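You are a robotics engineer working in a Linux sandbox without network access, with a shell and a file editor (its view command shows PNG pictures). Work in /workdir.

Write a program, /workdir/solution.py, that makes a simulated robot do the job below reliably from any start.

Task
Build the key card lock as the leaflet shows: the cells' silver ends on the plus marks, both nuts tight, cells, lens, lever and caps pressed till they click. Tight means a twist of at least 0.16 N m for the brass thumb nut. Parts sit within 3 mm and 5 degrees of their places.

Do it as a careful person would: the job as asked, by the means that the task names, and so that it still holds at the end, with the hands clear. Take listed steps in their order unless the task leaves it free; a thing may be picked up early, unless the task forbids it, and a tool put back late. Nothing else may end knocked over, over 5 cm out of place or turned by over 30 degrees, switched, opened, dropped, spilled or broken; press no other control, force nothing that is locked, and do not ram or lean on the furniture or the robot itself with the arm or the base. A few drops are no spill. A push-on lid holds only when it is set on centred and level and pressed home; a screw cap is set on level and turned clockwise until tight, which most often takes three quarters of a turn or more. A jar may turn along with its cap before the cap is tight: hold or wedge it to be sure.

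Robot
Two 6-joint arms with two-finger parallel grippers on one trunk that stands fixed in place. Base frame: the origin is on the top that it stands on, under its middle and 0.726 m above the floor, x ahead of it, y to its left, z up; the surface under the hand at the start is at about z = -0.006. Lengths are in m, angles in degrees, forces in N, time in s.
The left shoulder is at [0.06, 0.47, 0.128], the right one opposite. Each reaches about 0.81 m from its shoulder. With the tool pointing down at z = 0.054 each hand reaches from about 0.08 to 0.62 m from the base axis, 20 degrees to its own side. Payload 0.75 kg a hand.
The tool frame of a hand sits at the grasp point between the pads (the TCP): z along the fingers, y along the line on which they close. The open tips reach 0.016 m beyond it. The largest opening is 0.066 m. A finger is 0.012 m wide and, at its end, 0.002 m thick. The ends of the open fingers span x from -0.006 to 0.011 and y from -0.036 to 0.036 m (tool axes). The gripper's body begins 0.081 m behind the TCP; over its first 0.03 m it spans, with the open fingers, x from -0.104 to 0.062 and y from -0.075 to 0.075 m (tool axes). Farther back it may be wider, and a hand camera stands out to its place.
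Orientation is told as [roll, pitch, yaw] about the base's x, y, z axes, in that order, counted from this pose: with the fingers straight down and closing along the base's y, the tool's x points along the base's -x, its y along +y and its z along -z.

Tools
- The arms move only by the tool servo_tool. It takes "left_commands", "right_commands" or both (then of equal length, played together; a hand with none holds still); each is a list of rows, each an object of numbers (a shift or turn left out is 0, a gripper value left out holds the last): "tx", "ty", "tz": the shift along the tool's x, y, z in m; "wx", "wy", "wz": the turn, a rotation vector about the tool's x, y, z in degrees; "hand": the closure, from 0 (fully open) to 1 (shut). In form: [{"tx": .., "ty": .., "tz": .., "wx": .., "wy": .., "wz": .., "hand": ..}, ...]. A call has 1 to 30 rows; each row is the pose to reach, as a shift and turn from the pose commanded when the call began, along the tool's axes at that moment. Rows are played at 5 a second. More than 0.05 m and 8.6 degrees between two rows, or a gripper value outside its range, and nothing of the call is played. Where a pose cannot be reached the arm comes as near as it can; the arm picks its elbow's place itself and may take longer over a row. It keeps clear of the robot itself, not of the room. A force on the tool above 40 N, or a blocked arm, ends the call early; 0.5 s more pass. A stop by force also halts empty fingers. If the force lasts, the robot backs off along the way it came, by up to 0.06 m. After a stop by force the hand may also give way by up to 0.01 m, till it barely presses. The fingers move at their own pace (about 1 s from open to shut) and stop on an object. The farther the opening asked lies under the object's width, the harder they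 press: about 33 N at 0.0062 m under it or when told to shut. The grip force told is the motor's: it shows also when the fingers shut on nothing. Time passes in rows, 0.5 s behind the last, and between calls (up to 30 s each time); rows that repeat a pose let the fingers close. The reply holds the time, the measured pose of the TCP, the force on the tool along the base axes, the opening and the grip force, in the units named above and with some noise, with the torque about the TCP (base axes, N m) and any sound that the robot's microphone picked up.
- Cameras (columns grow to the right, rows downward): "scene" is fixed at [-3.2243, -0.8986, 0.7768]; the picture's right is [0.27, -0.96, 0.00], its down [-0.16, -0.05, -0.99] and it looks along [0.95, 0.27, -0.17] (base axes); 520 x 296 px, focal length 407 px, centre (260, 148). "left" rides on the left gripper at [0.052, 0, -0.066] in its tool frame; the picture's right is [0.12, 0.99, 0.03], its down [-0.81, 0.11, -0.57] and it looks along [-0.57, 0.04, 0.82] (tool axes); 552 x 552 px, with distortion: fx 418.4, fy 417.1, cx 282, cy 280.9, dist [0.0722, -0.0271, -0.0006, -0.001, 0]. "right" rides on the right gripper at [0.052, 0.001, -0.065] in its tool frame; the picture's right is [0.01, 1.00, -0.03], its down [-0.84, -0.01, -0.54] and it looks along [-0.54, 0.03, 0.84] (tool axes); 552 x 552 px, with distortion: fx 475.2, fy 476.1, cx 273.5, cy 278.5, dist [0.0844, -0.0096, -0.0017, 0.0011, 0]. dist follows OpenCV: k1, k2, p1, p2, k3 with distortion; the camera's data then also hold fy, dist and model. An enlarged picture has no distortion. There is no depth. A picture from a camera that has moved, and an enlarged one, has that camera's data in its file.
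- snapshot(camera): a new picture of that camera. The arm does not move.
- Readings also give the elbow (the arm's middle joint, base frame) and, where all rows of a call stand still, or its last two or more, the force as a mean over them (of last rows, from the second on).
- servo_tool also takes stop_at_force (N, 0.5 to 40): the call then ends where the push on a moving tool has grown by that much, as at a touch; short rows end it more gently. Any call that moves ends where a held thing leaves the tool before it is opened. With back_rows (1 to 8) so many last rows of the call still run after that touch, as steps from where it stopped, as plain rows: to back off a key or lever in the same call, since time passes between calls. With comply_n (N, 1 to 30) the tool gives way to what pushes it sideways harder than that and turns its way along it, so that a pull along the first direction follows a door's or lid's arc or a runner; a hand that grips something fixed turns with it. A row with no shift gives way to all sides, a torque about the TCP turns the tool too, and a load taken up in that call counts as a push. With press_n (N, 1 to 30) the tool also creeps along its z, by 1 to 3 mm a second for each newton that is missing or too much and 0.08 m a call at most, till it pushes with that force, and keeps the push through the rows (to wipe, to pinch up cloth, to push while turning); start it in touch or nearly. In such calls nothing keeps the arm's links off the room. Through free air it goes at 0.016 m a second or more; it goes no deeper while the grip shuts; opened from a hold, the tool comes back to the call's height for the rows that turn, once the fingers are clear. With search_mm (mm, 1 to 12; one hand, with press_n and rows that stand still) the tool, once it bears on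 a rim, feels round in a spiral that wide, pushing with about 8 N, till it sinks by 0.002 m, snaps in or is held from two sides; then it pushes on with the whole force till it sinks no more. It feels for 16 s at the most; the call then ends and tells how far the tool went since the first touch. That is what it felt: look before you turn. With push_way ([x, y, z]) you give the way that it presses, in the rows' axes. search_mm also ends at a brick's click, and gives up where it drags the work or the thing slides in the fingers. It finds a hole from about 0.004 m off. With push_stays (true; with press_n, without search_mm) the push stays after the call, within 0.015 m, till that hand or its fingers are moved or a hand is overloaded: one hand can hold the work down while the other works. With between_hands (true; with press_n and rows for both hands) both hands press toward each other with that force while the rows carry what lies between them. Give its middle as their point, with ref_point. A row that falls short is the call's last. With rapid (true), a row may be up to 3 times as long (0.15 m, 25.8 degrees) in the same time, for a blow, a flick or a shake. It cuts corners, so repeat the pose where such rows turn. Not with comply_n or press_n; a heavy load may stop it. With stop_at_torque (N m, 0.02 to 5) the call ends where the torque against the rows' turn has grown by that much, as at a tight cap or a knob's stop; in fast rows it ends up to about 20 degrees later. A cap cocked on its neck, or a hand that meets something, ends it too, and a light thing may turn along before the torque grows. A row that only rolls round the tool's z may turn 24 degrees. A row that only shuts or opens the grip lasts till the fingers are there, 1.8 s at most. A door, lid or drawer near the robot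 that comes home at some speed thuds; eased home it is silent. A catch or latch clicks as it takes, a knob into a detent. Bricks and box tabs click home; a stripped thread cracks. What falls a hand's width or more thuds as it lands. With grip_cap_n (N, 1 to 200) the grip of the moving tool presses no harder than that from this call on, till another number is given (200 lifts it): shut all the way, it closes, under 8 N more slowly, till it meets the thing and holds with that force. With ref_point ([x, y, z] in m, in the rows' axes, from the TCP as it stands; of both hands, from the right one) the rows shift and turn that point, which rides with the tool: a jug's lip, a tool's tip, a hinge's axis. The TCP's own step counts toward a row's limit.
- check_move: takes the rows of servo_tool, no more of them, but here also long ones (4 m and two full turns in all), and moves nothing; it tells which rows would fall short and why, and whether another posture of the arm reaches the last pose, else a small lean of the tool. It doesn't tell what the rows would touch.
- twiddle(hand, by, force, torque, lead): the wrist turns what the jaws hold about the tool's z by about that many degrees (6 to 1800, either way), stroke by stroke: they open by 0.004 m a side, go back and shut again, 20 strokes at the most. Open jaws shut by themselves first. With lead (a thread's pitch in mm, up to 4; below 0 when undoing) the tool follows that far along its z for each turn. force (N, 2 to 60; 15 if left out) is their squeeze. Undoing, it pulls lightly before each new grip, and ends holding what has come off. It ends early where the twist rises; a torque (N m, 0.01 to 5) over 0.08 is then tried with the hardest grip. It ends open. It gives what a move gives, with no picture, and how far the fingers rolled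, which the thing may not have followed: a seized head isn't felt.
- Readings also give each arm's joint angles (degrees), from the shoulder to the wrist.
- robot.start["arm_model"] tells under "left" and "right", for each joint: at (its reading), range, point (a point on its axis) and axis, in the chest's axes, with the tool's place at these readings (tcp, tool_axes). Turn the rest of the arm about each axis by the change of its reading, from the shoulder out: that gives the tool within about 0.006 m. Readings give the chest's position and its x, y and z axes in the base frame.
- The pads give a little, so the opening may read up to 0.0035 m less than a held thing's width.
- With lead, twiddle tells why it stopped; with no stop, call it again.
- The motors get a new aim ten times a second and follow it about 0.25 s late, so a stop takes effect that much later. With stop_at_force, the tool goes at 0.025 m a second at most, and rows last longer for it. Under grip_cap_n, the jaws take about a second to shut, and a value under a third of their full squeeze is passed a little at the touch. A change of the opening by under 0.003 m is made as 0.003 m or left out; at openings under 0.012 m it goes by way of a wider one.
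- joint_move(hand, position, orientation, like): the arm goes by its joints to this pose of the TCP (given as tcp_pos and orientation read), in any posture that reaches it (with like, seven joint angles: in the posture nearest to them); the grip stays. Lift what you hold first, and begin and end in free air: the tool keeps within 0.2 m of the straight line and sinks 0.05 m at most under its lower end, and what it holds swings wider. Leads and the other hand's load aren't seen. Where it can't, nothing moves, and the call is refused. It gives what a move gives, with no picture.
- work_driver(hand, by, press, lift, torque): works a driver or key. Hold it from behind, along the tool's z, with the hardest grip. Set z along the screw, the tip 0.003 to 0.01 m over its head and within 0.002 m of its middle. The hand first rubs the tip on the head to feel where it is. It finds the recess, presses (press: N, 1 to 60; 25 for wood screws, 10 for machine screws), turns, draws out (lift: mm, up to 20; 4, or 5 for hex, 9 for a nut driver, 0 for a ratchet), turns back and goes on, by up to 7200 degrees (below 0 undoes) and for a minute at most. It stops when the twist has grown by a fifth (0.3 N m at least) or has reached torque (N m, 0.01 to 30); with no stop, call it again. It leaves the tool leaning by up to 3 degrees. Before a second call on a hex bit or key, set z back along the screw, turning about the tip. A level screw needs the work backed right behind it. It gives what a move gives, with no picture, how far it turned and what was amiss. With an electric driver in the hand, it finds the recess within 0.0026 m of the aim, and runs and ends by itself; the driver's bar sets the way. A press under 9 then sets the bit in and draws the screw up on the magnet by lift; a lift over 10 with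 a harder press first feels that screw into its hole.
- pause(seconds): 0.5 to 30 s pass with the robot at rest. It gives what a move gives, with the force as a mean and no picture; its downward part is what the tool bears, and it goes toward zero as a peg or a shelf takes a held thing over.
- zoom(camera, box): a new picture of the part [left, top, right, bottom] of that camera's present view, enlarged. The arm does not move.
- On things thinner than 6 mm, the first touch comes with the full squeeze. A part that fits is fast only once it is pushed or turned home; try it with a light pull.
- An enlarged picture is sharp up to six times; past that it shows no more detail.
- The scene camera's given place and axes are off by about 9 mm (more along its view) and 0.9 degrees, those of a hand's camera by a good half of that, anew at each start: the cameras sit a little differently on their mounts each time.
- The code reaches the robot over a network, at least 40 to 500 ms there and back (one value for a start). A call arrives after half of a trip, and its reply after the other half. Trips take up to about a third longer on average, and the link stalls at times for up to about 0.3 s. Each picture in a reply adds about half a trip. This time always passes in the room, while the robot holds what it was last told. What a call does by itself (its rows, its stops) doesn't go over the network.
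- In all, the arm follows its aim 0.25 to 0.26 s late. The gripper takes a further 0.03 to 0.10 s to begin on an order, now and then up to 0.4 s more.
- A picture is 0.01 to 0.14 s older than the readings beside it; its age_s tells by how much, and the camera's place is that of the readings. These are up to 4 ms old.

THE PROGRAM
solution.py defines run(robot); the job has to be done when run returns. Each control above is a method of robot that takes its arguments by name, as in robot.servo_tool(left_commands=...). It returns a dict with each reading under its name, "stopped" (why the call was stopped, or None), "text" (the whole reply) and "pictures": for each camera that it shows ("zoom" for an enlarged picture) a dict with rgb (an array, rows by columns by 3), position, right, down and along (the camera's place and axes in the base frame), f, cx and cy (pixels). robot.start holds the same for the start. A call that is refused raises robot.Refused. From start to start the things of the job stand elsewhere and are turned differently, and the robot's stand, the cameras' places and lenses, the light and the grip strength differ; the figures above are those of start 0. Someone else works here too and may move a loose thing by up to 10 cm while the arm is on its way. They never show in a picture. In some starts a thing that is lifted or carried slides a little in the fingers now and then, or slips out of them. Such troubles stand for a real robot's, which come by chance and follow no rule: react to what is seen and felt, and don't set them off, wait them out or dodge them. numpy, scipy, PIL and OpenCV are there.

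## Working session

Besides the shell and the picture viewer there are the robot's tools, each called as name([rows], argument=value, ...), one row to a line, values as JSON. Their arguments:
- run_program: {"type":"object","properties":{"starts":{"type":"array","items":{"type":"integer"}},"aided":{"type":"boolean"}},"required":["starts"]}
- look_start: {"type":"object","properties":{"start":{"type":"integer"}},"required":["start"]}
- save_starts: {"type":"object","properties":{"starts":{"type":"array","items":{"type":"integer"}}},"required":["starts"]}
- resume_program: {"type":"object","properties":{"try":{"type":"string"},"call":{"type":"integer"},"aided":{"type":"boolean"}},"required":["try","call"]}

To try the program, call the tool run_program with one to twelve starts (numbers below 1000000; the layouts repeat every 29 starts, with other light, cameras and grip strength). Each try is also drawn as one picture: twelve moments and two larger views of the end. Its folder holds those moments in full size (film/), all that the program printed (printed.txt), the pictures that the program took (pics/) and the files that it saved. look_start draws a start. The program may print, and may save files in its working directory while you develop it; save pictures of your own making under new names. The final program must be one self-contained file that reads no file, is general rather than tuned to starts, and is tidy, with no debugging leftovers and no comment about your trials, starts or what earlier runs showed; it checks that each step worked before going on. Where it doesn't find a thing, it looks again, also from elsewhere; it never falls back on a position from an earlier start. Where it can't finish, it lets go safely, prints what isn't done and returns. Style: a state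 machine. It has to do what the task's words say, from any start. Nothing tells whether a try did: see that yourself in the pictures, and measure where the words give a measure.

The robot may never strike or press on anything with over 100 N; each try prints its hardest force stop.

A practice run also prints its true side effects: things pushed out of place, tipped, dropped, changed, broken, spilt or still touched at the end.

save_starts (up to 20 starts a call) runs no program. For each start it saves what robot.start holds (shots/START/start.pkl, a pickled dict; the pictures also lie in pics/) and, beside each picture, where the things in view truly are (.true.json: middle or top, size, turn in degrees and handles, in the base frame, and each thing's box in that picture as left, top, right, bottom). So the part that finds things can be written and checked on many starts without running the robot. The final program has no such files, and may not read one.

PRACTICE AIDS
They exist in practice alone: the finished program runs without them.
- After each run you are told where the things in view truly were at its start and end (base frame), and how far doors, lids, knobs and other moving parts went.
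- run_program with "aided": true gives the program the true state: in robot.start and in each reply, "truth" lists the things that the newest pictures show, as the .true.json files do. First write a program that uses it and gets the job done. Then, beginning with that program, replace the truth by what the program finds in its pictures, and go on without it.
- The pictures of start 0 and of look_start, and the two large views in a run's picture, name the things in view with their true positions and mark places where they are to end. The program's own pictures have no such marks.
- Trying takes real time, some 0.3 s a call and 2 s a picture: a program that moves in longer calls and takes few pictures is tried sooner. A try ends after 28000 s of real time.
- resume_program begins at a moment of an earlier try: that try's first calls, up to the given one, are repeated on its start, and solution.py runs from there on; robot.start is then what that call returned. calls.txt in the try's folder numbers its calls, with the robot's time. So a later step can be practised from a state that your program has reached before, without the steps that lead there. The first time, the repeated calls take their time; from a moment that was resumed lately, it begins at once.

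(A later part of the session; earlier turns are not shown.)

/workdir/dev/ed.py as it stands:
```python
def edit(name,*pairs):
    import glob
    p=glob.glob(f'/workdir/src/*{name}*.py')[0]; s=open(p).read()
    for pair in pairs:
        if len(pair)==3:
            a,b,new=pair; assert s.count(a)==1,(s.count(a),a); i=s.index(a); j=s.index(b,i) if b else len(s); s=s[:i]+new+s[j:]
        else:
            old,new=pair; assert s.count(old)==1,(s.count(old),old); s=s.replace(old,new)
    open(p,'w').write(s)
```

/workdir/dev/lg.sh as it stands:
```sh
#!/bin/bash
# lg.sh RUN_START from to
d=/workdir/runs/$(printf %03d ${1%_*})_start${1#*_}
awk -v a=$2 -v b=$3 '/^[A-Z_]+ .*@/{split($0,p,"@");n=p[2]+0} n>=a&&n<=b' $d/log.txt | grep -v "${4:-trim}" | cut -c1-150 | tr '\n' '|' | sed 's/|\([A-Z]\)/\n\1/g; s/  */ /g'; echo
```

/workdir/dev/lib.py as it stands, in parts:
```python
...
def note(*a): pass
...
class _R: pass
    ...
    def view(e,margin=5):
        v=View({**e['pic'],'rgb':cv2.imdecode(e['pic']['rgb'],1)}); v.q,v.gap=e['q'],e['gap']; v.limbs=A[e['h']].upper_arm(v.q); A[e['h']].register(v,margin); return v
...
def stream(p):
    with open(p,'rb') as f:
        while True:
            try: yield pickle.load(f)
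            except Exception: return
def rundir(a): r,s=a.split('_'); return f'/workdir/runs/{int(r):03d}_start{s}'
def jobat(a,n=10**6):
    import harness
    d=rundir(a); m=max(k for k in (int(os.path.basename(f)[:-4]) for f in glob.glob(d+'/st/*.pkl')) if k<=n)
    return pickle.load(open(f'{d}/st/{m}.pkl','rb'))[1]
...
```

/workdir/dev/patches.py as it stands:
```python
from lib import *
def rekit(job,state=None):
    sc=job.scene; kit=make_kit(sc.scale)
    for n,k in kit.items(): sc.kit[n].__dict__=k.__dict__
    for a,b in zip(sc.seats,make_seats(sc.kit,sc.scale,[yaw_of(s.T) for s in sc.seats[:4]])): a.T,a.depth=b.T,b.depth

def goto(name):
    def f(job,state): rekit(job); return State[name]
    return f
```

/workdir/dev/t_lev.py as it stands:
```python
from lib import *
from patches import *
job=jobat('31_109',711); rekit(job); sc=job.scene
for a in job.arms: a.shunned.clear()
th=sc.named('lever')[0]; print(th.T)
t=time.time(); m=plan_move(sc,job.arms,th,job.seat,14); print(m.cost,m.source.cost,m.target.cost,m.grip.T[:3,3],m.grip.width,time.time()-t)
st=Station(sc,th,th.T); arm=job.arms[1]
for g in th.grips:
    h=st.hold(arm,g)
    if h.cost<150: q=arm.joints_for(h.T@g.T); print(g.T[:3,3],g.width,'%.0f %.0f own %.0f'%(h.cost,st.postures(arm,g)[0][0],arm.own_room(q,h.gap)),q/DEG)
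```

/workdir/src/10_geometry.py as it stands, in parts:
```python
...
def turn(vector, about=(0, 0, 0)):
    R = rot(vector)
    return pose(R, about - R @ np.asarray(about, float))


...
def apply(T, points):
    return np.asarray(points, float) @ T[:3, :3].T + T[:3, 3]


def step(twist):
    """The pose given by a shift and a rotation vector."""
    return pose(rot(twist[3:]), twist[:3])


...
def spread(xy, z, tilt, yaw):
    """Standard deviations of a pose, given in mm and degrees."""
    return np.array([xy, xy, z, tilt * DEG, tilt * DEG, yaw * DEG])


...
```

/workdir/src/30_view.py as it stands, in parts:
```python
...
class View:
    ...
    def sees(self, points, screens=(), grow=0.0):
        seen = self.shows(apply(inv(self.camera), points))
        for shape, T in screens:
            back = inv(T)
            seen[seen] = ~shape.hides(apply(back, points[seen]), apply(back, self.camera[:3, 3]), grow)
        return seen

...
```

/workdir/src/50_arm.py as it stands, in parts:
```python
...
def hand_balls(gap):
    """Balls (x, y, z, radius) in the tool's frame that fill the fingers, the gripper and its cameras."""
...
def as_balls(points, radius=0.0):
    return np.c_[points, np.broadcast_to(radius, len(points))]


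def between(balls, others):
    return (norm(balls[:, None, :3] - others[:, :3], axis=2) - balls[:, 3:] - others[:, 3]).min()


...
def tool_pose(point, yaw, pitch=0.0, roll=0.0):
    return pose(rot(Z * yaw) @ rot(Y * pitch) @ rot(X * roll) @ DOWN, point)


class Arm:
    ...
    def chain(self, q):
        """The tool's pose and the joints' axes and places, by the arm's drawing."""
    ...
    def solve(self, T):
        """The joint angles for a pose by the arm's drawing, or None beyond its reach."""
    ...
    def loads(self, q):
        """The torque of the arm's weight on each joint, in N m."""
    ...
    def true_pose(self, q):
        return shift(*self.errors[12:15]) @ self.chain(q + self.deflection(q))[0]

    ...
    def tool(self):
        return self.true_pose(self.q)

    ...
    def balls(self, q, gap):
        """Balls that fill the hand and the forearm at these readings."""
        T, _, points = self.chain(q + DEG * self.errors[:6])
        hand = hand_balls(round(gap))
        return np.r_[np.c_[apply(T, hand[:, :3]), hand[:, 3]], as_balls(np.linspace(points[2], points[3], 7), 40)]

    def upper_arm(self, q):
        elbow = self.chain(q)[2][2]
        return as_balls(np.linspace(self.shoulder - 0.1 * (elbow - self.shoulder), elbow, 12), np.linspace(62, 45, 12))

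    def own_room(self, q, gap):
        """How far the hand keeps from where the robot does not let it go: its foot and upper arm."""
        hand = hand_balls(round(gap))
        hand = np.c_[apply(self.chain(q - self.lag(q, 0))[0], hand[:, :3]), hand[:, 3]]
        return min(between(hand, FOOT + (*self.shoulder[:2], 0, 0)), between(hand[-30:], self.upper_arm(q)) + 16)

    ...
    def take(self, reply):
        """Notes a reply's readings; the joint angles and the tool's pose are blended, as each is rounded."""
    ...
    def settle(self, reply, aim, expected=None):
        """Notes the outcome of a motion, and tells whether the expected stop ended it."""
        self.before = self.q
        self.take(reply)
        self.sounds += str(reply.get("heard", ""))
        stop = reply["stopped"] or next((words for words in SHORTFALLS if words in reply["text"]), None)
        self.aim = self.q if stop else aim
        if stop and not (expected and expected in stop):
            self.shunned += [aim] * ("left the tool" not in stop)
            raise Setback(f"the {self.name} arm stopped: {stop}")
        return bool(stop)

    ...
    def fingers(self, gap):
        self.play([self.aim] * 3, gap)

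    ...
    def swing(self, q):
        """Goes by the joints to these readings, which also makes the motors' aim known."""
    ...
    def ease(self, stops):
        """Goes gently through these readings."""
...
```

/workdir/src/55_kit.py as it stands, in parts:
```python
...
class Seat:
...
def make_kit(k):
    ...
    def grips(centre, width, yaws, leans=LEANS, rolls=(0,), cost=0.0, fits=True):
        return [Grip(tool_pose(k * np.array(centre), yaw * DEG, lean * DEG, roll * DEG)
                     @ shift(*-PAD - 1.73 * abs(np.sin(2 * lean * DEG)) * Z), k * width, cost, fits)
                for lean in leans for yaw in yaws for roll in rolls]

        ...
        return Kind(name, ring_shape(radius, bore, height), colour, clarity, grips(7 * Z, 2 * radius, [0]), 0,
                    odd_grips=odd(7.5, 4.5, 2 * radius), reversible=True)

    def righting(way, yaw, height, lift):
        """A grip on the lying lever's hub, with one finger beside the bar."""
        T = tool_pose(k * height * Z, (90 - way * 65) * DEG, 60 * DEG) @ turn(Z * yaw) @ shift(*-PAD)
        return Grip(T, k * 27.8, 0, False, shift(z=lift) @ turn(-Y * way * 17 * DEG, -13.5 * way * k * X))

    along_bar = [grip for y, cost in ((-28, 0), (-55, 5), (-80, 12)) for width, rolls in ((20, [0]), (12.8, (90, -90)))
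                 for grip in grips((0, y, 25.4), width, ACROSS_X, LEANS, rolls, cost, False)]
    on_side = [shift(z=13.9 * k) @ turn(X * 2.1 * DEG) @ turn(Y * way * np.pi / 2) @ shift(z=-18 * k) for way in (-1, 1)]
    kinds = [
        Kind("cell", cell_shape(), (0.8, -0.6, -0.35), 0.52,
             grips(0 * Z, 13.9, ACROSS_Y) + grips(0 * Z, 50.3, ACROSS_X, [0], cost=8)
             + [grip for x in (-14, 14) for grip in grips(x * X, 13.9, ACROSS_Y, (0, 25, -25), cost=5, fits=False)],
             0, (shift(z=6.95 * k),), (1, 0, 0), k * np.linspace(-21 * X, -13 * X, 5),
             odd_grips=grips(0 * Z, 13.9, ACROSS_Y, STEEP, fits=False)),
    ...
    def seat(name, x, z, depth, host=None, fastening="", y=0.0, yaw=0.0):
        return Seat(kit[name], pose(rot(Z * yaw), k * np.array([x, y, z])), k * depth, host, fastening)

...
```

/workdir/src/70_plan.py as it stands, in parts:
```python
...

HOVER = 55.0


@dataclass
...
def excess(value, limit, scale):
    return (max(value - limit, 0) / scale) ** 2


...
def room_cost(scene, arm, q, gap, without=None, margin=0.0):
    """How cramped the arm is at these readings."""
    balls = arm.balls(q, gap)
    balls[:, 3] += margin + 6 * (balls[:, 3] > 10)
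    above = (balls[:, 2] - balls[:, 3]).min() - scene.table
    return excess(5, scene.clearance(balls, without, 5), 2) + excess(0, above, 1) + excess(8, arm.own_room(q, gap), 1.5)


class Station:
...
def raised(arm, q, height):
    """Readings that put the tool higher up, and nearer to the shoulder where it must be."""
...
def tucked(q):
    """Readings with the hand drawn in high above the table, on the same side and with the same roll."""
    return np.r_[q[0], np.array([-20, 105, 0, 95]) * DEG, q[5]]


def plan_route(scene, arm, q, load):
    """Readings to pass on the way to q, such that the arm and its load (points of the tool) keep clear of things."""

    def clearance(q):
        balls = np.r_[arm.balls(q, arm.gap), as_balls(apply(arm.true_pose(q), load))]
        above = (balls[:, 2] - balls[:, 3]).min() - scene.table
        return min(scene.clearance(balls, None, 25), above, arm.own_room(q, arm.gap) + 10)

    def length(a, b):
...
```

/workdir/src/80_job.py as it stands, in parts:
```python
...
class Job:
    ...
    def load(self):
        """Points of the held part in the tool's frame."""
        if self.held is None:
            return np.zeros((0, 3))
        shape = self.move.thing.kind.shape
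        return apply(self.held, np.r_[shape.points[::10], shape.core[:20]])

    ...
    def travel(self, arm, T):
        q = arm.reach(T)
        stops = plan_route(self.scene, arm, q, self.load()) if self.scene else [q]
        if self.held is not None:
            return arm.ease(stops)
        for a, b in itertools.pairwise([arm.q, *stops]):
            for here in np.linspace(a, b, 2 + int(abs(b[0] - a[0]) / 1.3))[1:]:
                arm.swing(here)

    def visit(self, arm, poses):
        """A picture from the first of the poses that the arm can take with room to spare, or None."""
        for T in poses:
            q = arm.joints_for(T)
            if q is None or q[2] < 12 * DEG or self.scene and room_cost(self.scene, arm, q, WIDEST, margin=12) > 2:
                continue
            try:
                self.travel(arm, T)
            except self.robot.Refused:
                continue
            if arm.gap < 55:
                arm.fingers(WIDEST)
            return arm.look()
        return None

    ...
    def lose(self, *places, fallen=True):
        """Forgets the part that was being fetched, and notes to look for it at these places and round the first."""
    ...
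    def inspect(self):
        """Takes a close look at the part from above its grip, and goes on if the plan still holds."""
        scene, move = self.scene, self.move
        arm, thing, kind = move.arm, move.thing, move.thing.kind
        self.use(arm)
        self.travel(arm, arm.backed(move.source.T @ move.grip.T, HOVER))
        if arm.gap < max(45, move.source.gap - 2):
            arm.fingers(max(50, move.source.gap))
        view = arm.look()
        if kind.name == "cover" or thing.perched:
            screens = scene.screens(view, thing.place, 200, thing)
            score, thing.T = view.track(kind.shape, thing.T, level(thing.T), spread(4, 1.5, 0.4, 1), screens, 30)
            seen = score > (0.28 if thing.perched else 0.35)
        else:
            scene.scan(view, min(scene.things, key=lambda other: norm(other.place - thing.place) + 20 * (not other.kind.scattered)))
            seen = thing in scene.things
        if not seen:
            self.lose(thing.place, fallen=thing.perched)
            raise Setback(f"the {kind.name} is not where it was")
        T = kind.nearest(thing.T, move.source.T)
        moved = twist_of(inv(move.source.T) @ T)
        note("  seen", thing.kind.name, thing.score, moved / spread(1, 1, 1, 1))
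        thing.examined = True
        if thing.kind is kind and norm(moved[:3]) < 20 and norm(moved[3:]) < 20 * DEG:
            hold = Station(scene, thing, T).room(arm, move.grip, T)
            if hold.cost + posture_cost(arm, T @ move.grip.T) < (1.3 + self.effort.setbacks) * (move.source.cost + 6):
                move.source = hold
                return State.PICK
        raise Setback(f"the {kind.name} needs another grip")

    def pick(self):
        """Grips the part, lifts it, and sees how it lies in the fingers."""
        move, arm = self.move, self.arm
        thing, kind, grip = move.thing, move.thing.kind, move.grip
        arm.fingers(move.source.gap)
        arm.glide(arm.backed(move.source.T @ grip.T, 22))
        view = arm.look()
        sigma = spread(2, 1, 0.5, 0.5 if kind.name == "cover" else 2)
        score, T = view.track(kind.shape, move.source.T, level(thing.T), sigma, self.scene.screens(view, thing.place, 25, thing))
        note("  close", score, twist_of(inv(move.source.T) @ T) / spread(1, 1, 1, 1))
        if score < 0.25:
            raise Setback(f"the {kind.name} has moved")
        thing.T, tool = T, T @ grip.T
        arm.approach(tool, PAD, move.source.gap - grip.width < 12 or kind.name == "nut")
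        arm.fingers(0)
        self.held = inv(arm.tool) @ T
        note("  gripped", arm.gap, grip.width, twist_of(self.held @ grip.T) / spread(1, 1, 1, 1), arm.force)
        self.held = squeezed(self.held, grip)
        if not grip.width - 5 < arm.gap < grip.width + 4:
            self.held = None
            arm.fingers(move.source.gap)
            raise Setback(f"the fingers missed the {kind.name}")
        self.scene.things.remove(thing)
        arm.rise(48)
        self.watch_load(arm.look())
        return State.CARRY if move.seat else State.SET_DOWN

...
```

View /workdir/view/a.png

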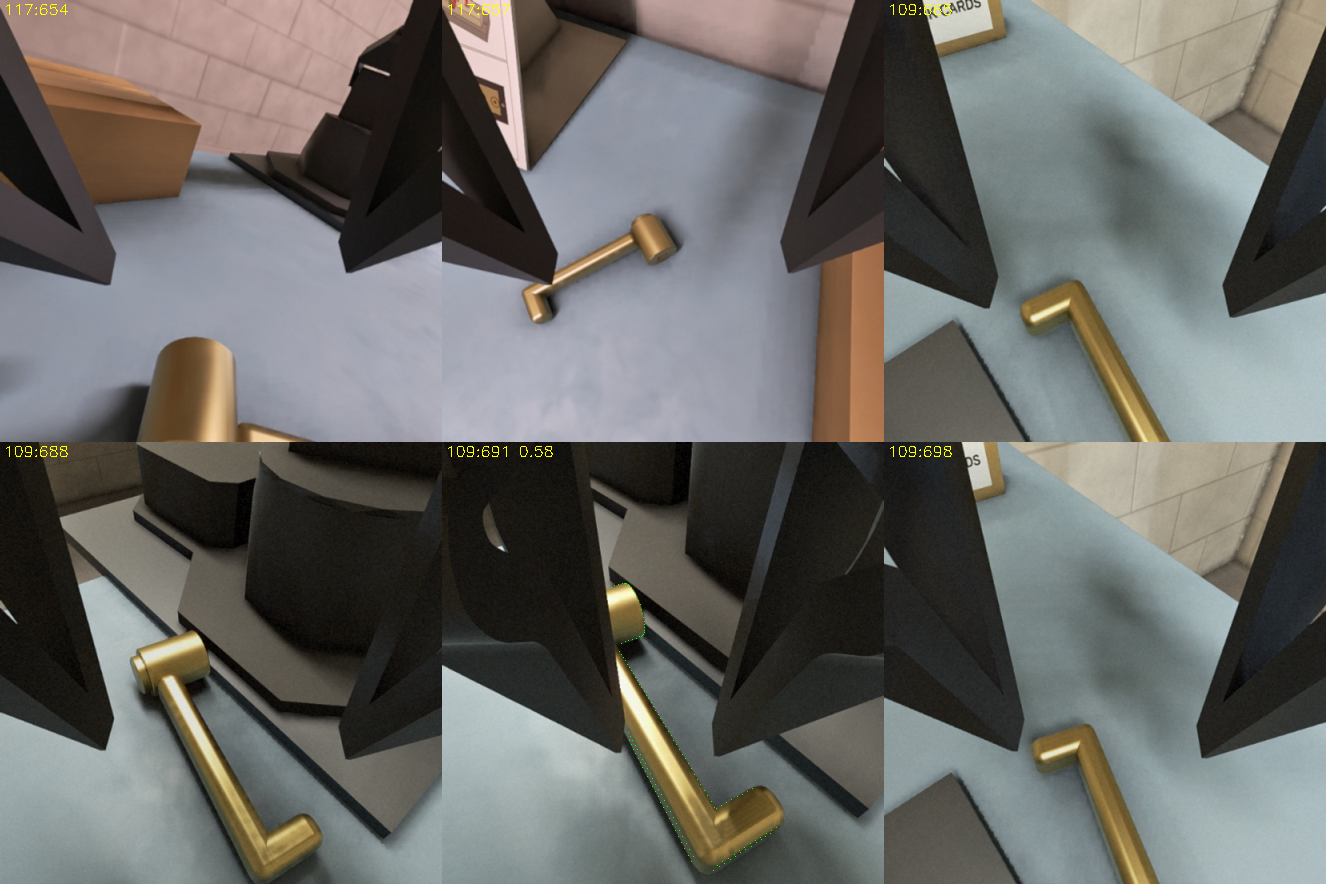

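```bash
cd /workdir/dev; cat > e.py <<'E'
from ed import *
edit('55_kit',("tool_pose(k * np.array(centre), yaw * DEG, lean * DEG, roll * DEG)\n","tool_pose(k * np.array(centre), yaw * DEG, 0, roll * DEG) @ turn(Y * lean * DEG)\n"),
("((-28, 0), (-55, 5), (-80, 12))","((-28, 0), (-60, 5), (-92, 12))"))
edit('70_plan',("excess(8, arm.own_room(q, gap), 1.5)","excess(7, arm.own_room(q, gap), 1)"))
edit('80_job',('''        if kind.name == "cover" or thing.perched:
            screens = scene.screens(view, thing.place, 200, thing)
''','''        screens = scene.screens(view, thing.place, 200, thing)
        if kind.name == "cover" or thing.perched or view.sees(apply(thing.T, kind.shape.core)).mean() < 0.85:
'''),
('''            self.held = None
            arm.fingers(move.source.gap)
''','''            self.lose(thing.place, fallen=thing.perched)
            arm.fingers(move.source.gap)
'''))
E
python e.py; sed -i 's/h.cost<150/h.cost<40/' t_lev.py; python t_lev.py; cat > t_route.py <<'E'
from lib import *
import lib
class Stop(Exception): pass
for x in sys.argv[1:]:
    a,n=x.split(':'); n=int(n); d=rundir(a); st,job=pickle.load(open(f'{d}/st/{n}.pkl','rb')) if __import__('harness') else 0
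    sc=job.scene; worst=[]
    rec=[(m,name,k,r) for m,name,k,r in stream(d+'/rec.pkl') if n<m<=n+7 and name in('joint_move','servo_tool') and not isinstance(r,str)]
    print(x,st.name,job.seat.kind.name if job.seat else '')
    for m,name,k,r in rec:
        h=k.get('hand') or list(k)[0][:-9]; arm=job.arms[h=='right']; q0=arm.q; arm.take(r)
        rows=[]
        for q in np.linspace(q0,arm.q,12):
            b=arm.balls(q,arm.gap); hand=hand_balls(round(arm.gap)); hand=np.c_[apply(arm.chain(q)[0],hand[:,:3]),hand[:,3]]
            rows.append((sc.clearance(b,None,60),(b[:,2]-b[:,3]).min()-sc.table,between(hand,FOOT+(*arm.shoulder[:2],0,0)),between(hand[-30:],arm.upper_arm(q))+16))
        rows=np.array(rows); print('  ',m,name,h,arm.tool[:3,3].round(),'start',rows[0].round(),'min',rows.min(0).round(),'end',rows[-1].round())
        if name=='servo_tool': break
E
python t_route.py 33_114:733 33_109:299 33_117:499 33_116:788 33_109:231
```

```text
[[   0.05   -0.98   -0.2    45.13]
 [  -0.      0.2    -0.98 -578.67]
 [   1.      0.05    0.01    8.61]
 [   0.      0.      0.      1.  ]]
65.97486315577805 1.5951841560684934 1.4052565542656033 [ 10.86 -84.54  23.51] 11.848158405431148 7.092996835708618
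[  9.59 -61.69  23.51] 11.848158405431148 15 4 own 4 [-52.71  -8.89 150.38 -20.35  55.9  -29.52]
[ 11.3  -56.99  23.51] 11.848158405431148 24 4 own 3 [-53.61  -9.96 150.89 -20.56  56.16 149.63]
[  8.71 -63.45  23.51] 11.848158405431148 6 6 own 10 [-47.18  -0.81 146.44 -23.31  62.13 -21.91]
[ 11.21 -59.12  23.51] 11.848158405431148 7 7 own 8 [-47.82  -1.93 146.98 -23.54  62.46 157.47]
[ 10.   -87.66  23.51] 11.848158405431148 31 1 own 1 [-62.14 -17.99 154.54  -5.75  43.8  -48.95]
[ 10.   -89.46  23.51] 11.848158405431148 2 2 own 11 [-53.74 -11.8  150.43 -13.7   50.03 -35.03]
[ 10.86 -84.54  23.51] 11.848158405431148 2 2 own 9 [-54.74 -12.73 151.   -13.84  50.16 144.04]
[  9.59 -91.31  23.51] 11.848158405431148 4 4 own 21 [-47.59  -4.58 146.05 -18.26  56.87 -25.94]
[ 11.3  -86.61  23.51] 11.848158405431148 4 4 own 19 [-48.31  -5.61 146.65 -18.45  57.07 153.41]
[  8.71 -93.07  23.51] 11.848158405431148 6 6 own 31 [-43.14   3.13 141.58 -20.88  63.8  -19.87]
[ 11.21 -88.74  23.51] 11.848158405431148 8 8 own 28 [-43.65   2.06 142.18 -21.08  64.05 159.65]
33_114:733 CHECK keyhole cap
   734 joint_move left [249.  -0. 153.] start [ 14.  94. 389. 181.] min [ 14.  94. 383. 181.] end [ 46. 139. 383. 191.]
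   735 servo_tool left [249.   0. 154.] start [ 45. 139. 383. 191.] min [ 45. 139. 383. 190.] end [ 46. 139. 383. 190.]
33_109:299 CHECK board
   300 joint_move left [284. -96. 184.] start [ 18.  65. 391. 183.] min [ 18.  65. 389. 166.] end [ 60. 175. 389. 166.]
   301 joint_move left [250. 440. 230.] start [ 60. 175. 389. 166.] min [ 60. 175. 153. 146.] end [ 60. 221. 153. 146.]
   302 joint_move right [ 279. -168.  112.] start [ 60. 221. 151. 144.] min [ 55. 102. 151. 144.] end [ 55. 102. 240. 225.]
   304 joint_move right [ 224. -134.   80.] start [ 55. 102. 240. 225.] min [ 41.  67. 196. 214.] end [ 50.  68. 196. 214.]
   306 joint_move right [ 250. -440.  231.] start [ 50.  68. 196. 214.] min [ 50.  68. 152. 144.] end [ 60. 222. 152. 144.]
33_117:499 CARRY nut
   500 servo_tool left [206. -11. 207.] start [ 54.  49. 398. 210.] min [ 54.  49. 359. 210.] end [ 60. 197. 359. 224.]
33_116:788 CHECK lens
   789 joint_move right [ 250. -440.  340.] start [ 30.  97. 375. 151.] min [ 30.  97. 238. 151.] end [ 60. 331. 238. 167.]
   790 joint_move right [ 250. -440.  230.] start [ 60. 331. 238. 167.] min [ 60. 221. 144. 141.] end [ 60. 221. 144. 141.]
   791 joint_move left [268.  62. 156.] start [ 60. 220. 151. 145.] min [ 60. 146. 151. 145.] end [ 60. 146. 339. 214.]
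   793 joint_move left [215.  50. 132.] start [ 60. 146. 339. 214.] min [ 43. 118. 283. 214.] end [ 43. 119. 283. 224.]
   795 joint_move left [181.  43.  65.] start [ 43. 119. 283. 224.] min [ 19.  55. 283. 224.] end [ 31.  55. 288. 224.]
33_109:231 CARRY hub
   232 servo_tool right [302. -93. 197.] start [ 32.  52. 356. 189.] min [ 30.  52. 326. 189.] end [ 60. 187. 326. 225.]
```

```bash
cd /workdir/dev; ./lg.sh 33_114 733 733 | cut -c1-200;  ./lg.sh 33_109 299 299 | cut -c1-300; ./lg.sh 33_117 499 499 | cut -c1-200; sed -i "s/        if name=='servo_tool': break//; s/m<=n+7/m<=n+10/; s/rows=np.array(rows); print(/rows=np.array(rows); rows.min()<16 and print(/" t_route.py; python t_route.py 33_114:733 33_109:299 33_116:788
```

```text
CHECK keyhole cap @733 t=1493| route 0 -19.46| off 0.24 7.27| # 736| route 1 2.20| off 0.84 6.12| off 0.51 5.16| # 739| located 0.67 0.94 [0.75 0.33 0.01] [0.13 0.56 0.32]| measured 0.67 [-0.12 0.07 0
CHECK board @299 t=528| route 1 -16.88| off 0.38 6.96| off 0.32 2.56| route 0 7| off 1.34 3.56| # 303| route 0 7| off 0.22 3.55| # 305| located 0.61 0.68 [-0.12 -0.05 0.73] [-0. 0.12 0.01]| measured 0.64 [-0.32 -0.3 0.03 -0.02 0.06 0.41]| located 0.50 0.59 [-0.98 0.95 -0.52] [0.17 -0.07 -0.09]| meas
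CARRY nut @499 t=1012| route 2 -13.67| off 0.57 1.00| # 502| held 0.89 23.60 [0.57 -0.16 -1.31 0.02 -0.63 0.06]| located 0.61 0.72 [-1.44 -1.2 0.97] [-0.25 0. -0.09]|
33_114:733 CHECK keyhole cap
   734 joint_move left [249.  -0. 153.] start [ 14.  94. 389. 181.] min [ 14.  94. 383. 181.] end [ 46. 139. 383. 191.]
33_109:299 CHECK board
33_116:788 CHECK lens
   798 servo_tool left [179.  42.  32.] start [ 28.  55. 289. 224.] min [ 14.  22. 282. 223.] end [ 14.  22. 282. 223.]
```

```bash
cd /workdir/dev; cat > e.py <<'E'
from ed import *
edit('70_plan',('def plan_route(scene, arm, q, load):',None,'''def passing_room(scene, arm, q, load):
    """How far the arm and its load (points of the tool) keep from everything at these readings."""
    balls = np.r_[arm.balls(q, arm.gap), as_balls(apply(arm.true_pose(q), load))]
    above = (balls[:, 2] - balls[:, 3]).min() - scene.table
    return min(scene.clearance(balls, None, 25), above, arm.own_room(q, arm.gap) + 10)


def way_between(a, b):
    """Readings after a and up to b, so close together that nothing fits between them."""
    return np.linspace(a, b, 3 + int(norm((b - a) * (500, 500, 400, 250, 250, 180)) / 25))[1:]


def may_hurry(scene, arm, q):
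    """Whether the way to q is clear even if the shoulder, which bears most, falls behind the other joints."""
    path = way_between(arm.q, q)
    behind = np.minimum(arm.q[1] - path[:, 1], 2 * (path[:, 1] - q[1]))
    behind = np.minimum(behind, 3 * DEG * (arm.loads(arm.q)[1] - 6))
    return all(passing_room(scene, arm, here + lag * SHOULDER, NO_POINTS) > 12
               for here, lag in zip(path, behind) if lag > 0)


def plan_route(scene, arm, q, load):
    """Readings to pass on the way to q, such that the arm and its load keep clear of things."""

    def routes():
        yield []
        for height in (50, 110, 190):
            ends = [raised(arm, end, height) for end in (arm.q, q)]
            yield from (ends[:1], ends[1:], ends)
            yield [ends[0], tucked(arm.q), tucked(q), ends[1]]

    start, end = (passing_room(scene, arm, here, load) - 2 for here in (arm.q, q))
    best = -np.inf, []
    for route in routes():
        path = np.vstack([way_between(a, b) for a, b in itertools.pairwise([arm.q, *route, q])])
        spare = np.inf
        for k, here in enumerate(path):
            needed = min(18, start + 2 * k, end + 2 * (len(path) - k - 2))
            spare = min(spare, passing_room(scene, arm, here, load) - needed)
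            if spare < best[0]:
                break
        best = max(best, (spare, [*route, q]), key=first)
        if spare > 0:
            break
    note("   route", len(best[1]) - 1, best[0])
    return best[1]


''')
)
edit('80_job',("            return np.zeros((0, 3))","            return NO_POINTS"),
('''        if self.held is not None:
            return arm.ease(stops)
''','''    def visit''','''        if self.held is not None:
            arm.ease(stops)
            return
        for q in stops:
            if self.scene and not may_hurry(self.scene, arm, q):
                arm.ease([q])
                continue
            for here in np.linspace(arm.q, q, 2 + int(abs(q[0] - arm.q[0]) / 1.3))[1:]:
                arm.swing(here)

'''))
edit('70_plan',("HOVER = 55.0\n","HOVER = 55.0\nNO_POINTS = np.zeros((0, 3))\n"))
E
python e.py; ./lg.sh 33_116 570 665 "trim\|route\|off" | cut -c1-1300; ./lg.sh 33_114 640 650 "trim\|route\|off" | cut -c1-300
```

```text
CARRY nut @571 t=1078| # 573| held 0.59 22.10 [-0.6 -0.03 0.53 0.11 0.98 0.07]| located 0.54 0.73 [-0.23 0.7 -0.08] [-0.08 -0.25 -0.01]
LINE_UP nut @573 t=1085| # 575| held 0.58 22.10 [-0.58 -0.04 0.46 0.06 0.87 0.07]| located 0.65 0.72 [0.96 0.44 0.57] [-0.07 -0.16 0. ]
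PUSH nut @581 t=1101| push 2.00 [0.4 0.4 13.26] [0.09 -0.27 0.82] [-2.6 -3.8 6.6] 22.10| push 2.00 [0.43 0.53 13.2 ] [0.23 -0.07 0.21] [-1. -1.3 12.5] 22.10| push 4.67 [-1.38 -0.5 6.64] [-0.38 0.45 -0.11] [-0.2 0.1 -0.5] 21.80
TIGHTEN nut @586 t=1110| # 589| located 0.59 0.70 [1.13 0.58 0.81] [-0.32 -0.45 -0.2 ]| glided [-0.22 -1.07 0.74]| landed [0.06 0.04 0.57]| stroke False 161.42 [-0.46 0.32 7.27] [-0.04, 0.15, -0.02] [0.4 -0.5 0.4] 22.40 18.10| stroke False 161.32 [-0.44 0.15 4.91] [-0.1, 0.1, 0.0] [0.1 -0.3 0.6] 21.80 17.90| stroke False 161.48 [-0.49 -0.26 2.38] [-0.06, 0.17, 0.01] [-0.5 1.3 -0.3] 21.80 17.60| glided [-0.6 -0. -0.39]| landed [-0.6 -0. -0.39]| stroke False 161.31 [-0.65 -0.44 2.99] [-0.05, 0.05, 0.01] [0. 0.6 1.1] 22.10 18.60| glided [1.87 0.89 1.13]| landed [-0.33 -0.02 1.16]| stroke False 161.23 [-0.57 0.02 4.26] [-0.01, 0.01, 0.02] [1. 1.6 -0.2] 22.40 18.10| stroke True 9.23 [-1.07 -0.9 4.24] [-0.08, 0.01, -0.15] [-0.1 -0.6 0.6] 21.80 17.50| glided [1.05 1.23 7.27]| landed [0.74 0. 7.09]
SETBACK the right arm stopped: stopped in row 11 (right hand): the held thing left the tool; the commanded pose is now the measured one
RECOVER nut @628 t=1222
CHECK nut @630 t=1225| # 633| # 635| located 0.67 0.70 [0.93 0.05 0.94] [-0.28 -0.74 -0.2 ]| measured 0.58 [1.75 -1.39 3.43 1.04 1.77 -0. ]| located 0.53 0.82 [0.45 0.7 0.67] [-0.12 -1.72 0.06]| measured 0.66 [0.6 -0.38 -0.31 0.57 0.44 -0. ]| sits nut 0.66 [0.74 -1.03 0.18] [0.57 0.44 -0. ] False
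TIGHTEN nut @635 t=1234| # 638| located 0.60 0.77 [1.17 0.63 0.73] [-0.28 -0.49 -0.19]| glided [-0.03 -0.94 0.23]| landed [0.17 0.3 0.18]| stroke True -159.28 [0.84 0.73 7.58] [0.01, 0.02, -0.07] [1.5 0.3 0.9] 21.80 18.40| tight -159.20 
CHECK nut @650 t=1261| # 653| # 655| located 0.64 0.70 [1.01 0.41 0.87] [-0.38 -0.91 -0.22]| measured 0.54 [1.08 -0.59 1.01 0.44 1.31 0. ]| located 0.54 0.65 [-1.57 -1.37 1.93] [-0.05 -0.33 -0.12]| measured 0.59 [-0. -0.22 -0.66 -0.15 0.47 -0. ]| sits nut 0.59 [0.55 -0.7 -0.26] [-0.15 0.47 -0. ] True
CHOOSE nut @655 t=1269| plan lever right cost 50 (0,0) gaps 26,26 from [ 432. -209.] to [ 87. -220.] lean 2
INSPECT lever @655 t=1269| # 658| seen lever 0.49 [0.41 -0.27 -0.02 0.38 0.11 -0.04]
PICK lever @658 t=1275| # 661| close 0.65 [-0.14 -0.27 0.25 -0.01 0.04 -0.01]| glided [-1.15 -0.18 -0.12]| landed [-1.15 -0.18 -0.12]| gripped 11.50 11.92 [-0.82 0.26 -0.25 -0.14 -0.12 0.04] [-0.5 -0.5 1.6]| # 665| held 0.78 11.50 [-0.53 0.06 0.11 -0.07 -1.03 0.06]
SET_DOWN lever @665 t=1285| # 667| held 0.81 11.50 [-0.65 -0.09 0.19 -0.14 -0.55 0.07]| down [1.95 -0.4 0.01 0.06 0.6 -0.12] [1. -0.9 5.7]|
CHOOSE nut @643 t=1299| plan lever right cost 49 (17,18) gaps 35,40 from [ 364. -245.] to [ 269. -320.] lean 37
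INSPECT lever @643 t=1299| # 645| seen lever 0.43 [0.16 1.48 -0.04 1.02 -0.09 -175.31]
SETBACK the lever needs another grip
RECOVER lever @645 t=1306
CHOOSE lever @646 t=1309| plan lever right cost 72 (0,0) gaps 26,26 from [ 363. -246.] to [ 253. -320.] lean 2
INSPECT lever @646 t=1309| # 648| seen lever 0.77 [-0.08 0.12 0.26 -1.3 -0.05 175.21]
SETBACK the lever needs another grip
RECOVER lever @648 t=1313
CHOOSE lever @649 t=1316| plan lever right cost 48 (15,18) gaps 35,40 from [ 363. -246.] to [ 269. -320.] lean 36
INSPECT lever @649 t=1316| # 651| seen lever 0.44 [0.04 0.08 0.12 0.09 -0.7 0.35]|
```

```bash
cd /workdir/dev; cat calls.py; python calls.py 33_116 616 629 0 | cut -c1-250
```

```text
from lib import *
a,lo,hi=sys.argv[1],int(sys.argv[2]),int(sys.argv[3])
for n,name,k,x in stream(rundir(a)+'/rec.pkl'):
    if lo<=n<=hi:
        h=k.get('hand') or k.get('camera') or list(k)[0][:-9]
        arg=(np.round(np.array(k['position'])*1e3),np.round(k['orientation']),np.round(k['like'])) if name=='joint_move' else len(k.get(h+'_commands',[]))
        if isinstance(x,str): print(n,name,h,*(arg if name=='joint_move' else [arg]),x); continue
        if name in('snapshot','pause'): print(n,name); continue
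        print(n,name[:5],h,*(arg if name=='joint_move' else [arg]),'t',x['clock'],'q',x[h+'_joint angles'],'p',np.round(np.array(x[h+'_tcp_pos'])*1e3),'F',x[h+'_ft_force'],x[h+'_ft_torque'],x[h+'_finger_gap'],(x['stopped'] or '')[:60],x.get('heard',''))
        if len(sys.argv)>4: print(x['text'][:int(sys.argv[4])])
616 servo right 3 t 1189.5 q [59.5, 18.8, 0.0, 95.0, 3.7, 66.8, -161.4] p [266. -97.  73.] F [-0.4, -0.5, 0.6] [0.08, -0.07, -0.03] 0.0224  

617 servo right 27 t 1195.7 q [59.6, 18.8, 0.0, 95.1, 3.7, 66.7, 161.2] p [265. -97.  72.] F [1.0, 1.6, -0.2] [-0.01, 0.01, 0.02] 0.0224  

618 servo right 3 t 1197.3 q [59.6, 18.8, 0.0, 95.0, 3.8, 66.7, 161.7] p [265. -97.  72.] F [-0.8, -1.2, -0.7] [0.05, -0.05, 0.0] 0.0314  

619 servo right 14 t 1201.0 q [59.6, 18.8, 0.0, 95.0, 3.7, 66.7, -161.4] p [265. -97.  72.] F [1.2, 1.1, -0.3] [-0.06, 0.02, -0.01] 0.0314  

620 servo right 3 t 1202.8 q [59.5, 18.8, 0.0, 95.0, 3.7, 66.7, -162.2] p [266. -97.  72.] F [0.2, 2.1, 0.7] [-0.04, -0.08, -0.05] 0.0218  

621 servo right 28 t 1206.9 q [59.4, 18.8, 0.0, 95.1, 4.0, 67.1, 9.2] p [264. -98.  72.] F [-0.1, -0.6, 0.6] [-0.08, 0.01, -0.15] 0.0218 stopped in row 17 (right hand): the torque grew by the amoun 

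622 servo right 3 t 1208.5 q [59.4, 18.8, 0.0, 95.1, 3.8, 67.1, 8.8] p [265. -98.  72.] F [-1.2, -2.1, -0.3] [0.1, -0.03, -0.02] 0.0317  

623 servo right 8 t 1211.1 q [59.4, 18.8, 0.0, 95.1, 3.8, 67.1, -162.4] p [265. -98.  72.] F [-0.5, -0.4, -0.5] [0.02, -0.07, -0.02] 0.0317  

624 servo right 2 t 1212.3 q [59.6, 17.7, 0.0, 95.4, 3.5, 66.0, -162.8] p [267. -96.  79.] F [2.0, 3.1, 0.3] [-0.11, 0.05, 0.0] 0.0317  

625 servo right 7 t 1214.6 q [59.6, 17.7, 0.0, 95.4, 3.5, 66.4, -163.6] p [266. -98.  79.] F [-0.7, -0.8, -2.4] [0.11, -0.02, 0.0] 0.0317  

626 servo right 4 t 1216.2 q [59.6, 17.7, 0.0, 95.4, 3.4, 66.3, -163.5] p [266. -98.  78.] F [-1.3, -2.0, 0.1] [0.05, -0.06, 0.03] 0.0317  

627 servo right 3 t 1217.8 q [59.6, 17.7, 0.0, 95.4, 3.5, 66.3, -163.6] p [266. -97.  78.] F [-2.1, -2.6, 1.0] [0.03, -0.02, 0.03] 0.0218  

628 servo right 20 t 1222.1 q [59.4, 17.8, 0.0, 94.9, 3.4, 66.2, -148.1] p [269. -95.  80.] F [1.7, 0.4, 3.5] [-0.14, 0.02, 0.03] 0.0 stopped in row 11 (right hand): the held thing left the tool 

629 servo right 3 t 1223.7 q [59.5, 17.8, 0.0, 94.9, 3.3, 66.2, -148.1] p [269. -95.  80.] F [-0.5, -0.6, -0.6] [0.05, -0.01, -0.03] 0.0099  
```

```bash
cd /workdir/dev; python calls.py 33_116 621 621 400 | tail -n +2 | head -5; grep -h -A4 "stroke True" ../runs/0[23]*/log.txt | grep glided | cut -c1-60 | tr '\n' ' '; cat > q.py <<'E'
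from lib import *
for a in ('33_116','33_110','33_115'):
  job=jobat(a); L=[x for x in stream(rundir(a)+'/rec.pkl') if x[1]!='snapshot' and not isinstance(x[3],str)]
  for i,(n,name,k,x) in enumerate(L):
    if x['stopped'] :
        h=k.get('hand') or list(k)[0][:-9]; arm=job.arms[h=='right']; print(a,n,x['stopped'][28:60],x['stopped'][-30:])
        arm.take(x); aim=arm.chain(arm.q)[0]
        for n2,name2,k2,x2 in L[i+1:i+5]:
            if name2!='servo_tool' or x2['stopped']: break
            r=k2[h+'_commands'][-1]; aim=aim@step(np.array([r.get(c,0) for c in('tx','ty','tz','wx','wy','wz')])*spread(1e3,1e3,1,1)); q0=arm.q; arm.take(x2)
            if abs(arm.q[1]-q0[1])>.01: print('    ',n2,(arm.q-q0)/DEG,'res',(arm.q-arm.solve(aim)-arm.lag(arm.q,(arm.q-q0)/.003))/DEG,'sag',arm.lag(arm.q,0)[1:5]/DEG)
E
python q.py
```

```text
clock: 1206.9
left_tcp_pos: [0.259, 0.444, 0.229]
left_orientation: [1.8, -2.6, 4.5]
left_ft_force: [1.2, 0.2, 0.1]
left_ft_torque: [0.04, 0.03, 0.01]
  glided [1.01 -0.13 1.92]   glided [1.25 -0.68 5.2 ]   glided [0.53 -0.33 4.13]   glided [1.62 -0.44 1.3 ]   glided [0.86 -0.33 5.38]   glided [1.06 -2.14 4.76]   glided [2.18 0.63 5.39]   glided [1.57 1.9 6.96]   glided [1.81 1.58 4.35]   glided [0.67 1.26 2.65]   glided [2.59 2.19 4.33]   glided [0.76 0.34 3.83]   glided [-0.05 -0.47 3.77]   glided [0.99 0.21 1.16]   glided [1.05 1.23 7.27] 33_116 544 ): the torque grew by the amount d pose is now the measured one
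33_116 552 ): the torque grew by the amount d pose is now the measured one
     554 [-0.05 -4.12 -4.31  0.02  7.61 -0.38] res [-0.1  -0.77 -0.22  0.    0.17 -0.47] sag [ 0.96  0.34 -0.02 -0.01]
33_116 621 d): the torque grew by the amoun d pose is now the measured one
     624 [ 0.1  -1.11  0.32 -0.32 -1.08 -0.37] res [-0.01 -0.79 -0.18 -0.07  0.11 -0.99] sag [ 1.21  0.33 -0.02 -0.03]
33_116 628 d): the held thing left the tool d pose is now the measured one
     630 [-0.02 -2.89 -3.39  0.    5.11  0.12] res [-0.04 -0.9  -0.27 -0.01  0.01  0.32] sag [ 1.19  0.35 -0.03 -0.02]
33_116 644 ): the torque grew by the amount d pose is now the measured one
33_116 648 ): the torque grew by the amount d pose is now the measured one
     650 [-0.02 -3.35 -4.51  0.07  6.76 -0.32] res [-0.03 -0.7  -0.37  0.11 -0.02 -0.49] sag [ 1.19  0.35 -0.03 -0.03]
33_110 514 ): the torque grew by the amount d pose is now the measured one
33_110 520 ): the torque grew by the amount d pose is now the measured one
     522 [-0.11 -3.72 -4.5   0.25  7.3  -0.55] res [-0.2  -0.67 -0.28  0.32  0.03 -0.65] sag [ 1.01  0.35 -0.03 -0.  ]
33_110 591 d): the torque grew by the amoun d pose is now the measured one
33_110 595 d): the torque grew by the amoun d pose is now the measured one
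     597 [-0.01 -3.5  -4.53  0.03  6.97 -0.51] res [-0.02 -0.81 -0.38  0.06  0.14 -0.77] sag [ 1.16  0.35 -0.03 -0.03]
33_115 371 ): the held thing left the tool; d pose is now the measured one
     374 [ 0.07 -3.16 -2.71 -0.07  4.67  0.09] res [ 0.12 -1.05  0.11 -0.16 -0.26  0.36] sag [1.28 0.36 0.02 0.03]
33_115 572 ): the torque grew by the amount d pose is now the measured one
33_115 576 : the torque grew by the amount  d pose is now the measured one
     578 [ 0.07 -4.57 -4.16 -0.03  7.6  -0.31] res [ 0.12 -1.09 -0.11 -0.03  0.08 -0.54] sag [ 0.91  0.33 -0.01 -0.04]
33_115 658 d): the torque grew by the amoun d pose is now the measured one
33_115 662 ): the torque grew by the amount d pose is now the measured one
     664 [ 0.1  -3.75 -4.49 -0.07  7.34 -0.2 ] res [ 0.18 -0.78 -0.54 -0.14  0.43 -0.29] sag [ 1.13  0.34 -0.02 -0.02]
```

```bash
cd /workdir/dev; cat > e.py <<'E'
from ed import *
edit('50_arm',("self.aim = self.q if stop else aim","self.aim = self.q - 0.8 * self.lag(self.q, 0) if stop else aim"))
E
python e.py; python -c "import lib"; ./lg.sh 33_116 100 125 "trim\|route\|off" | cut -c1-200; ./lg.sh 33_113 183 195 "trim\|route\|off" | cut -c1-200;  python show.py 33_116 108 115 122 33_113 187 190 195 z=0.6 c=3
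```

```text
SET_DOWN cell @104 t=182| # 106| held 0.76 11.80 [-0.87 0.02 0.24 0.08 -1.05 -0.05]| down [1.14 -1.76 1.1 0.27 0.33 -0.19] [-1.1 -3. 1.9]
CHOOSE cell @111 t=197| plan cell left cost 3 (0,3) gaps 27,20 from [190. 0.] to seat lean 0
INSPECT cell @111 t=197| # 115
SETBACK the cell is not where it was
RECOVER cell @115 t=203
CHOOSE cell @116 t=206| plan cell none
SEARCH cell @116 t=206| # 118
CHOOSE cell @118 t=208| plan cell none
SEARCH cell @118 t=208| # 120
CHOOSE cell @120 t=213| plan cell left cost 6 (3,3) gaps 27,20 from [ 98. 318.] to seat lean 0
INSPECT cell @120 t=213| # 122| seen cell 0.79 [-0.45 1.65 1.5 -0. -0.41 -0.59]
PICK cell @122 t=217| # 125| close 0.61 [-0.01 0.19 0.19 -0. -0.14 -0.03]| glided [-0.41 -0.11 0.49]| landed [-0.41 -0.11 0.49]| gripped 11.80 12.95 [-0.2 0.36 0.1 -0.13 -0.02 0.04] [-1.6 -0.2 5.3]| #
CHOOSE cell @185 t=303| plan cell right cost 2 (1,2) gaps 27,20 from [ 74. -184.] to seat lean 0
INSPECT cell @185 t=303| # 187
SETBACK the cell is not where it was
RECOVER cell @187 t=306
CHOOSE cell @188 t=311| plan cell none
SEARCH cell @188 t=311| # 190
CHOOSE cell @190 t=313| plan cell right cost 2 (0,2) gaps 27,20 from [ 74. -281.] to seat lean 0
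INSPECT cell @190 t=313| # 192| seen cell 0.92 [0.7 -1.01 0.18 -0. -0.24 0.48]
PICK cell @192 t=317| # 195| close 0.77 [-0.44 -0.36 0.18 -0. -0.17 -0.01]| glided [-0.18 -0.76 0.86]| landed [-0.18 -0.76 0.86]| gripped 11.90 13.20 [-0.83 0.15 0.14 -0.27 -0.21 0.09] [0.4 -0.4 3.1]|
```

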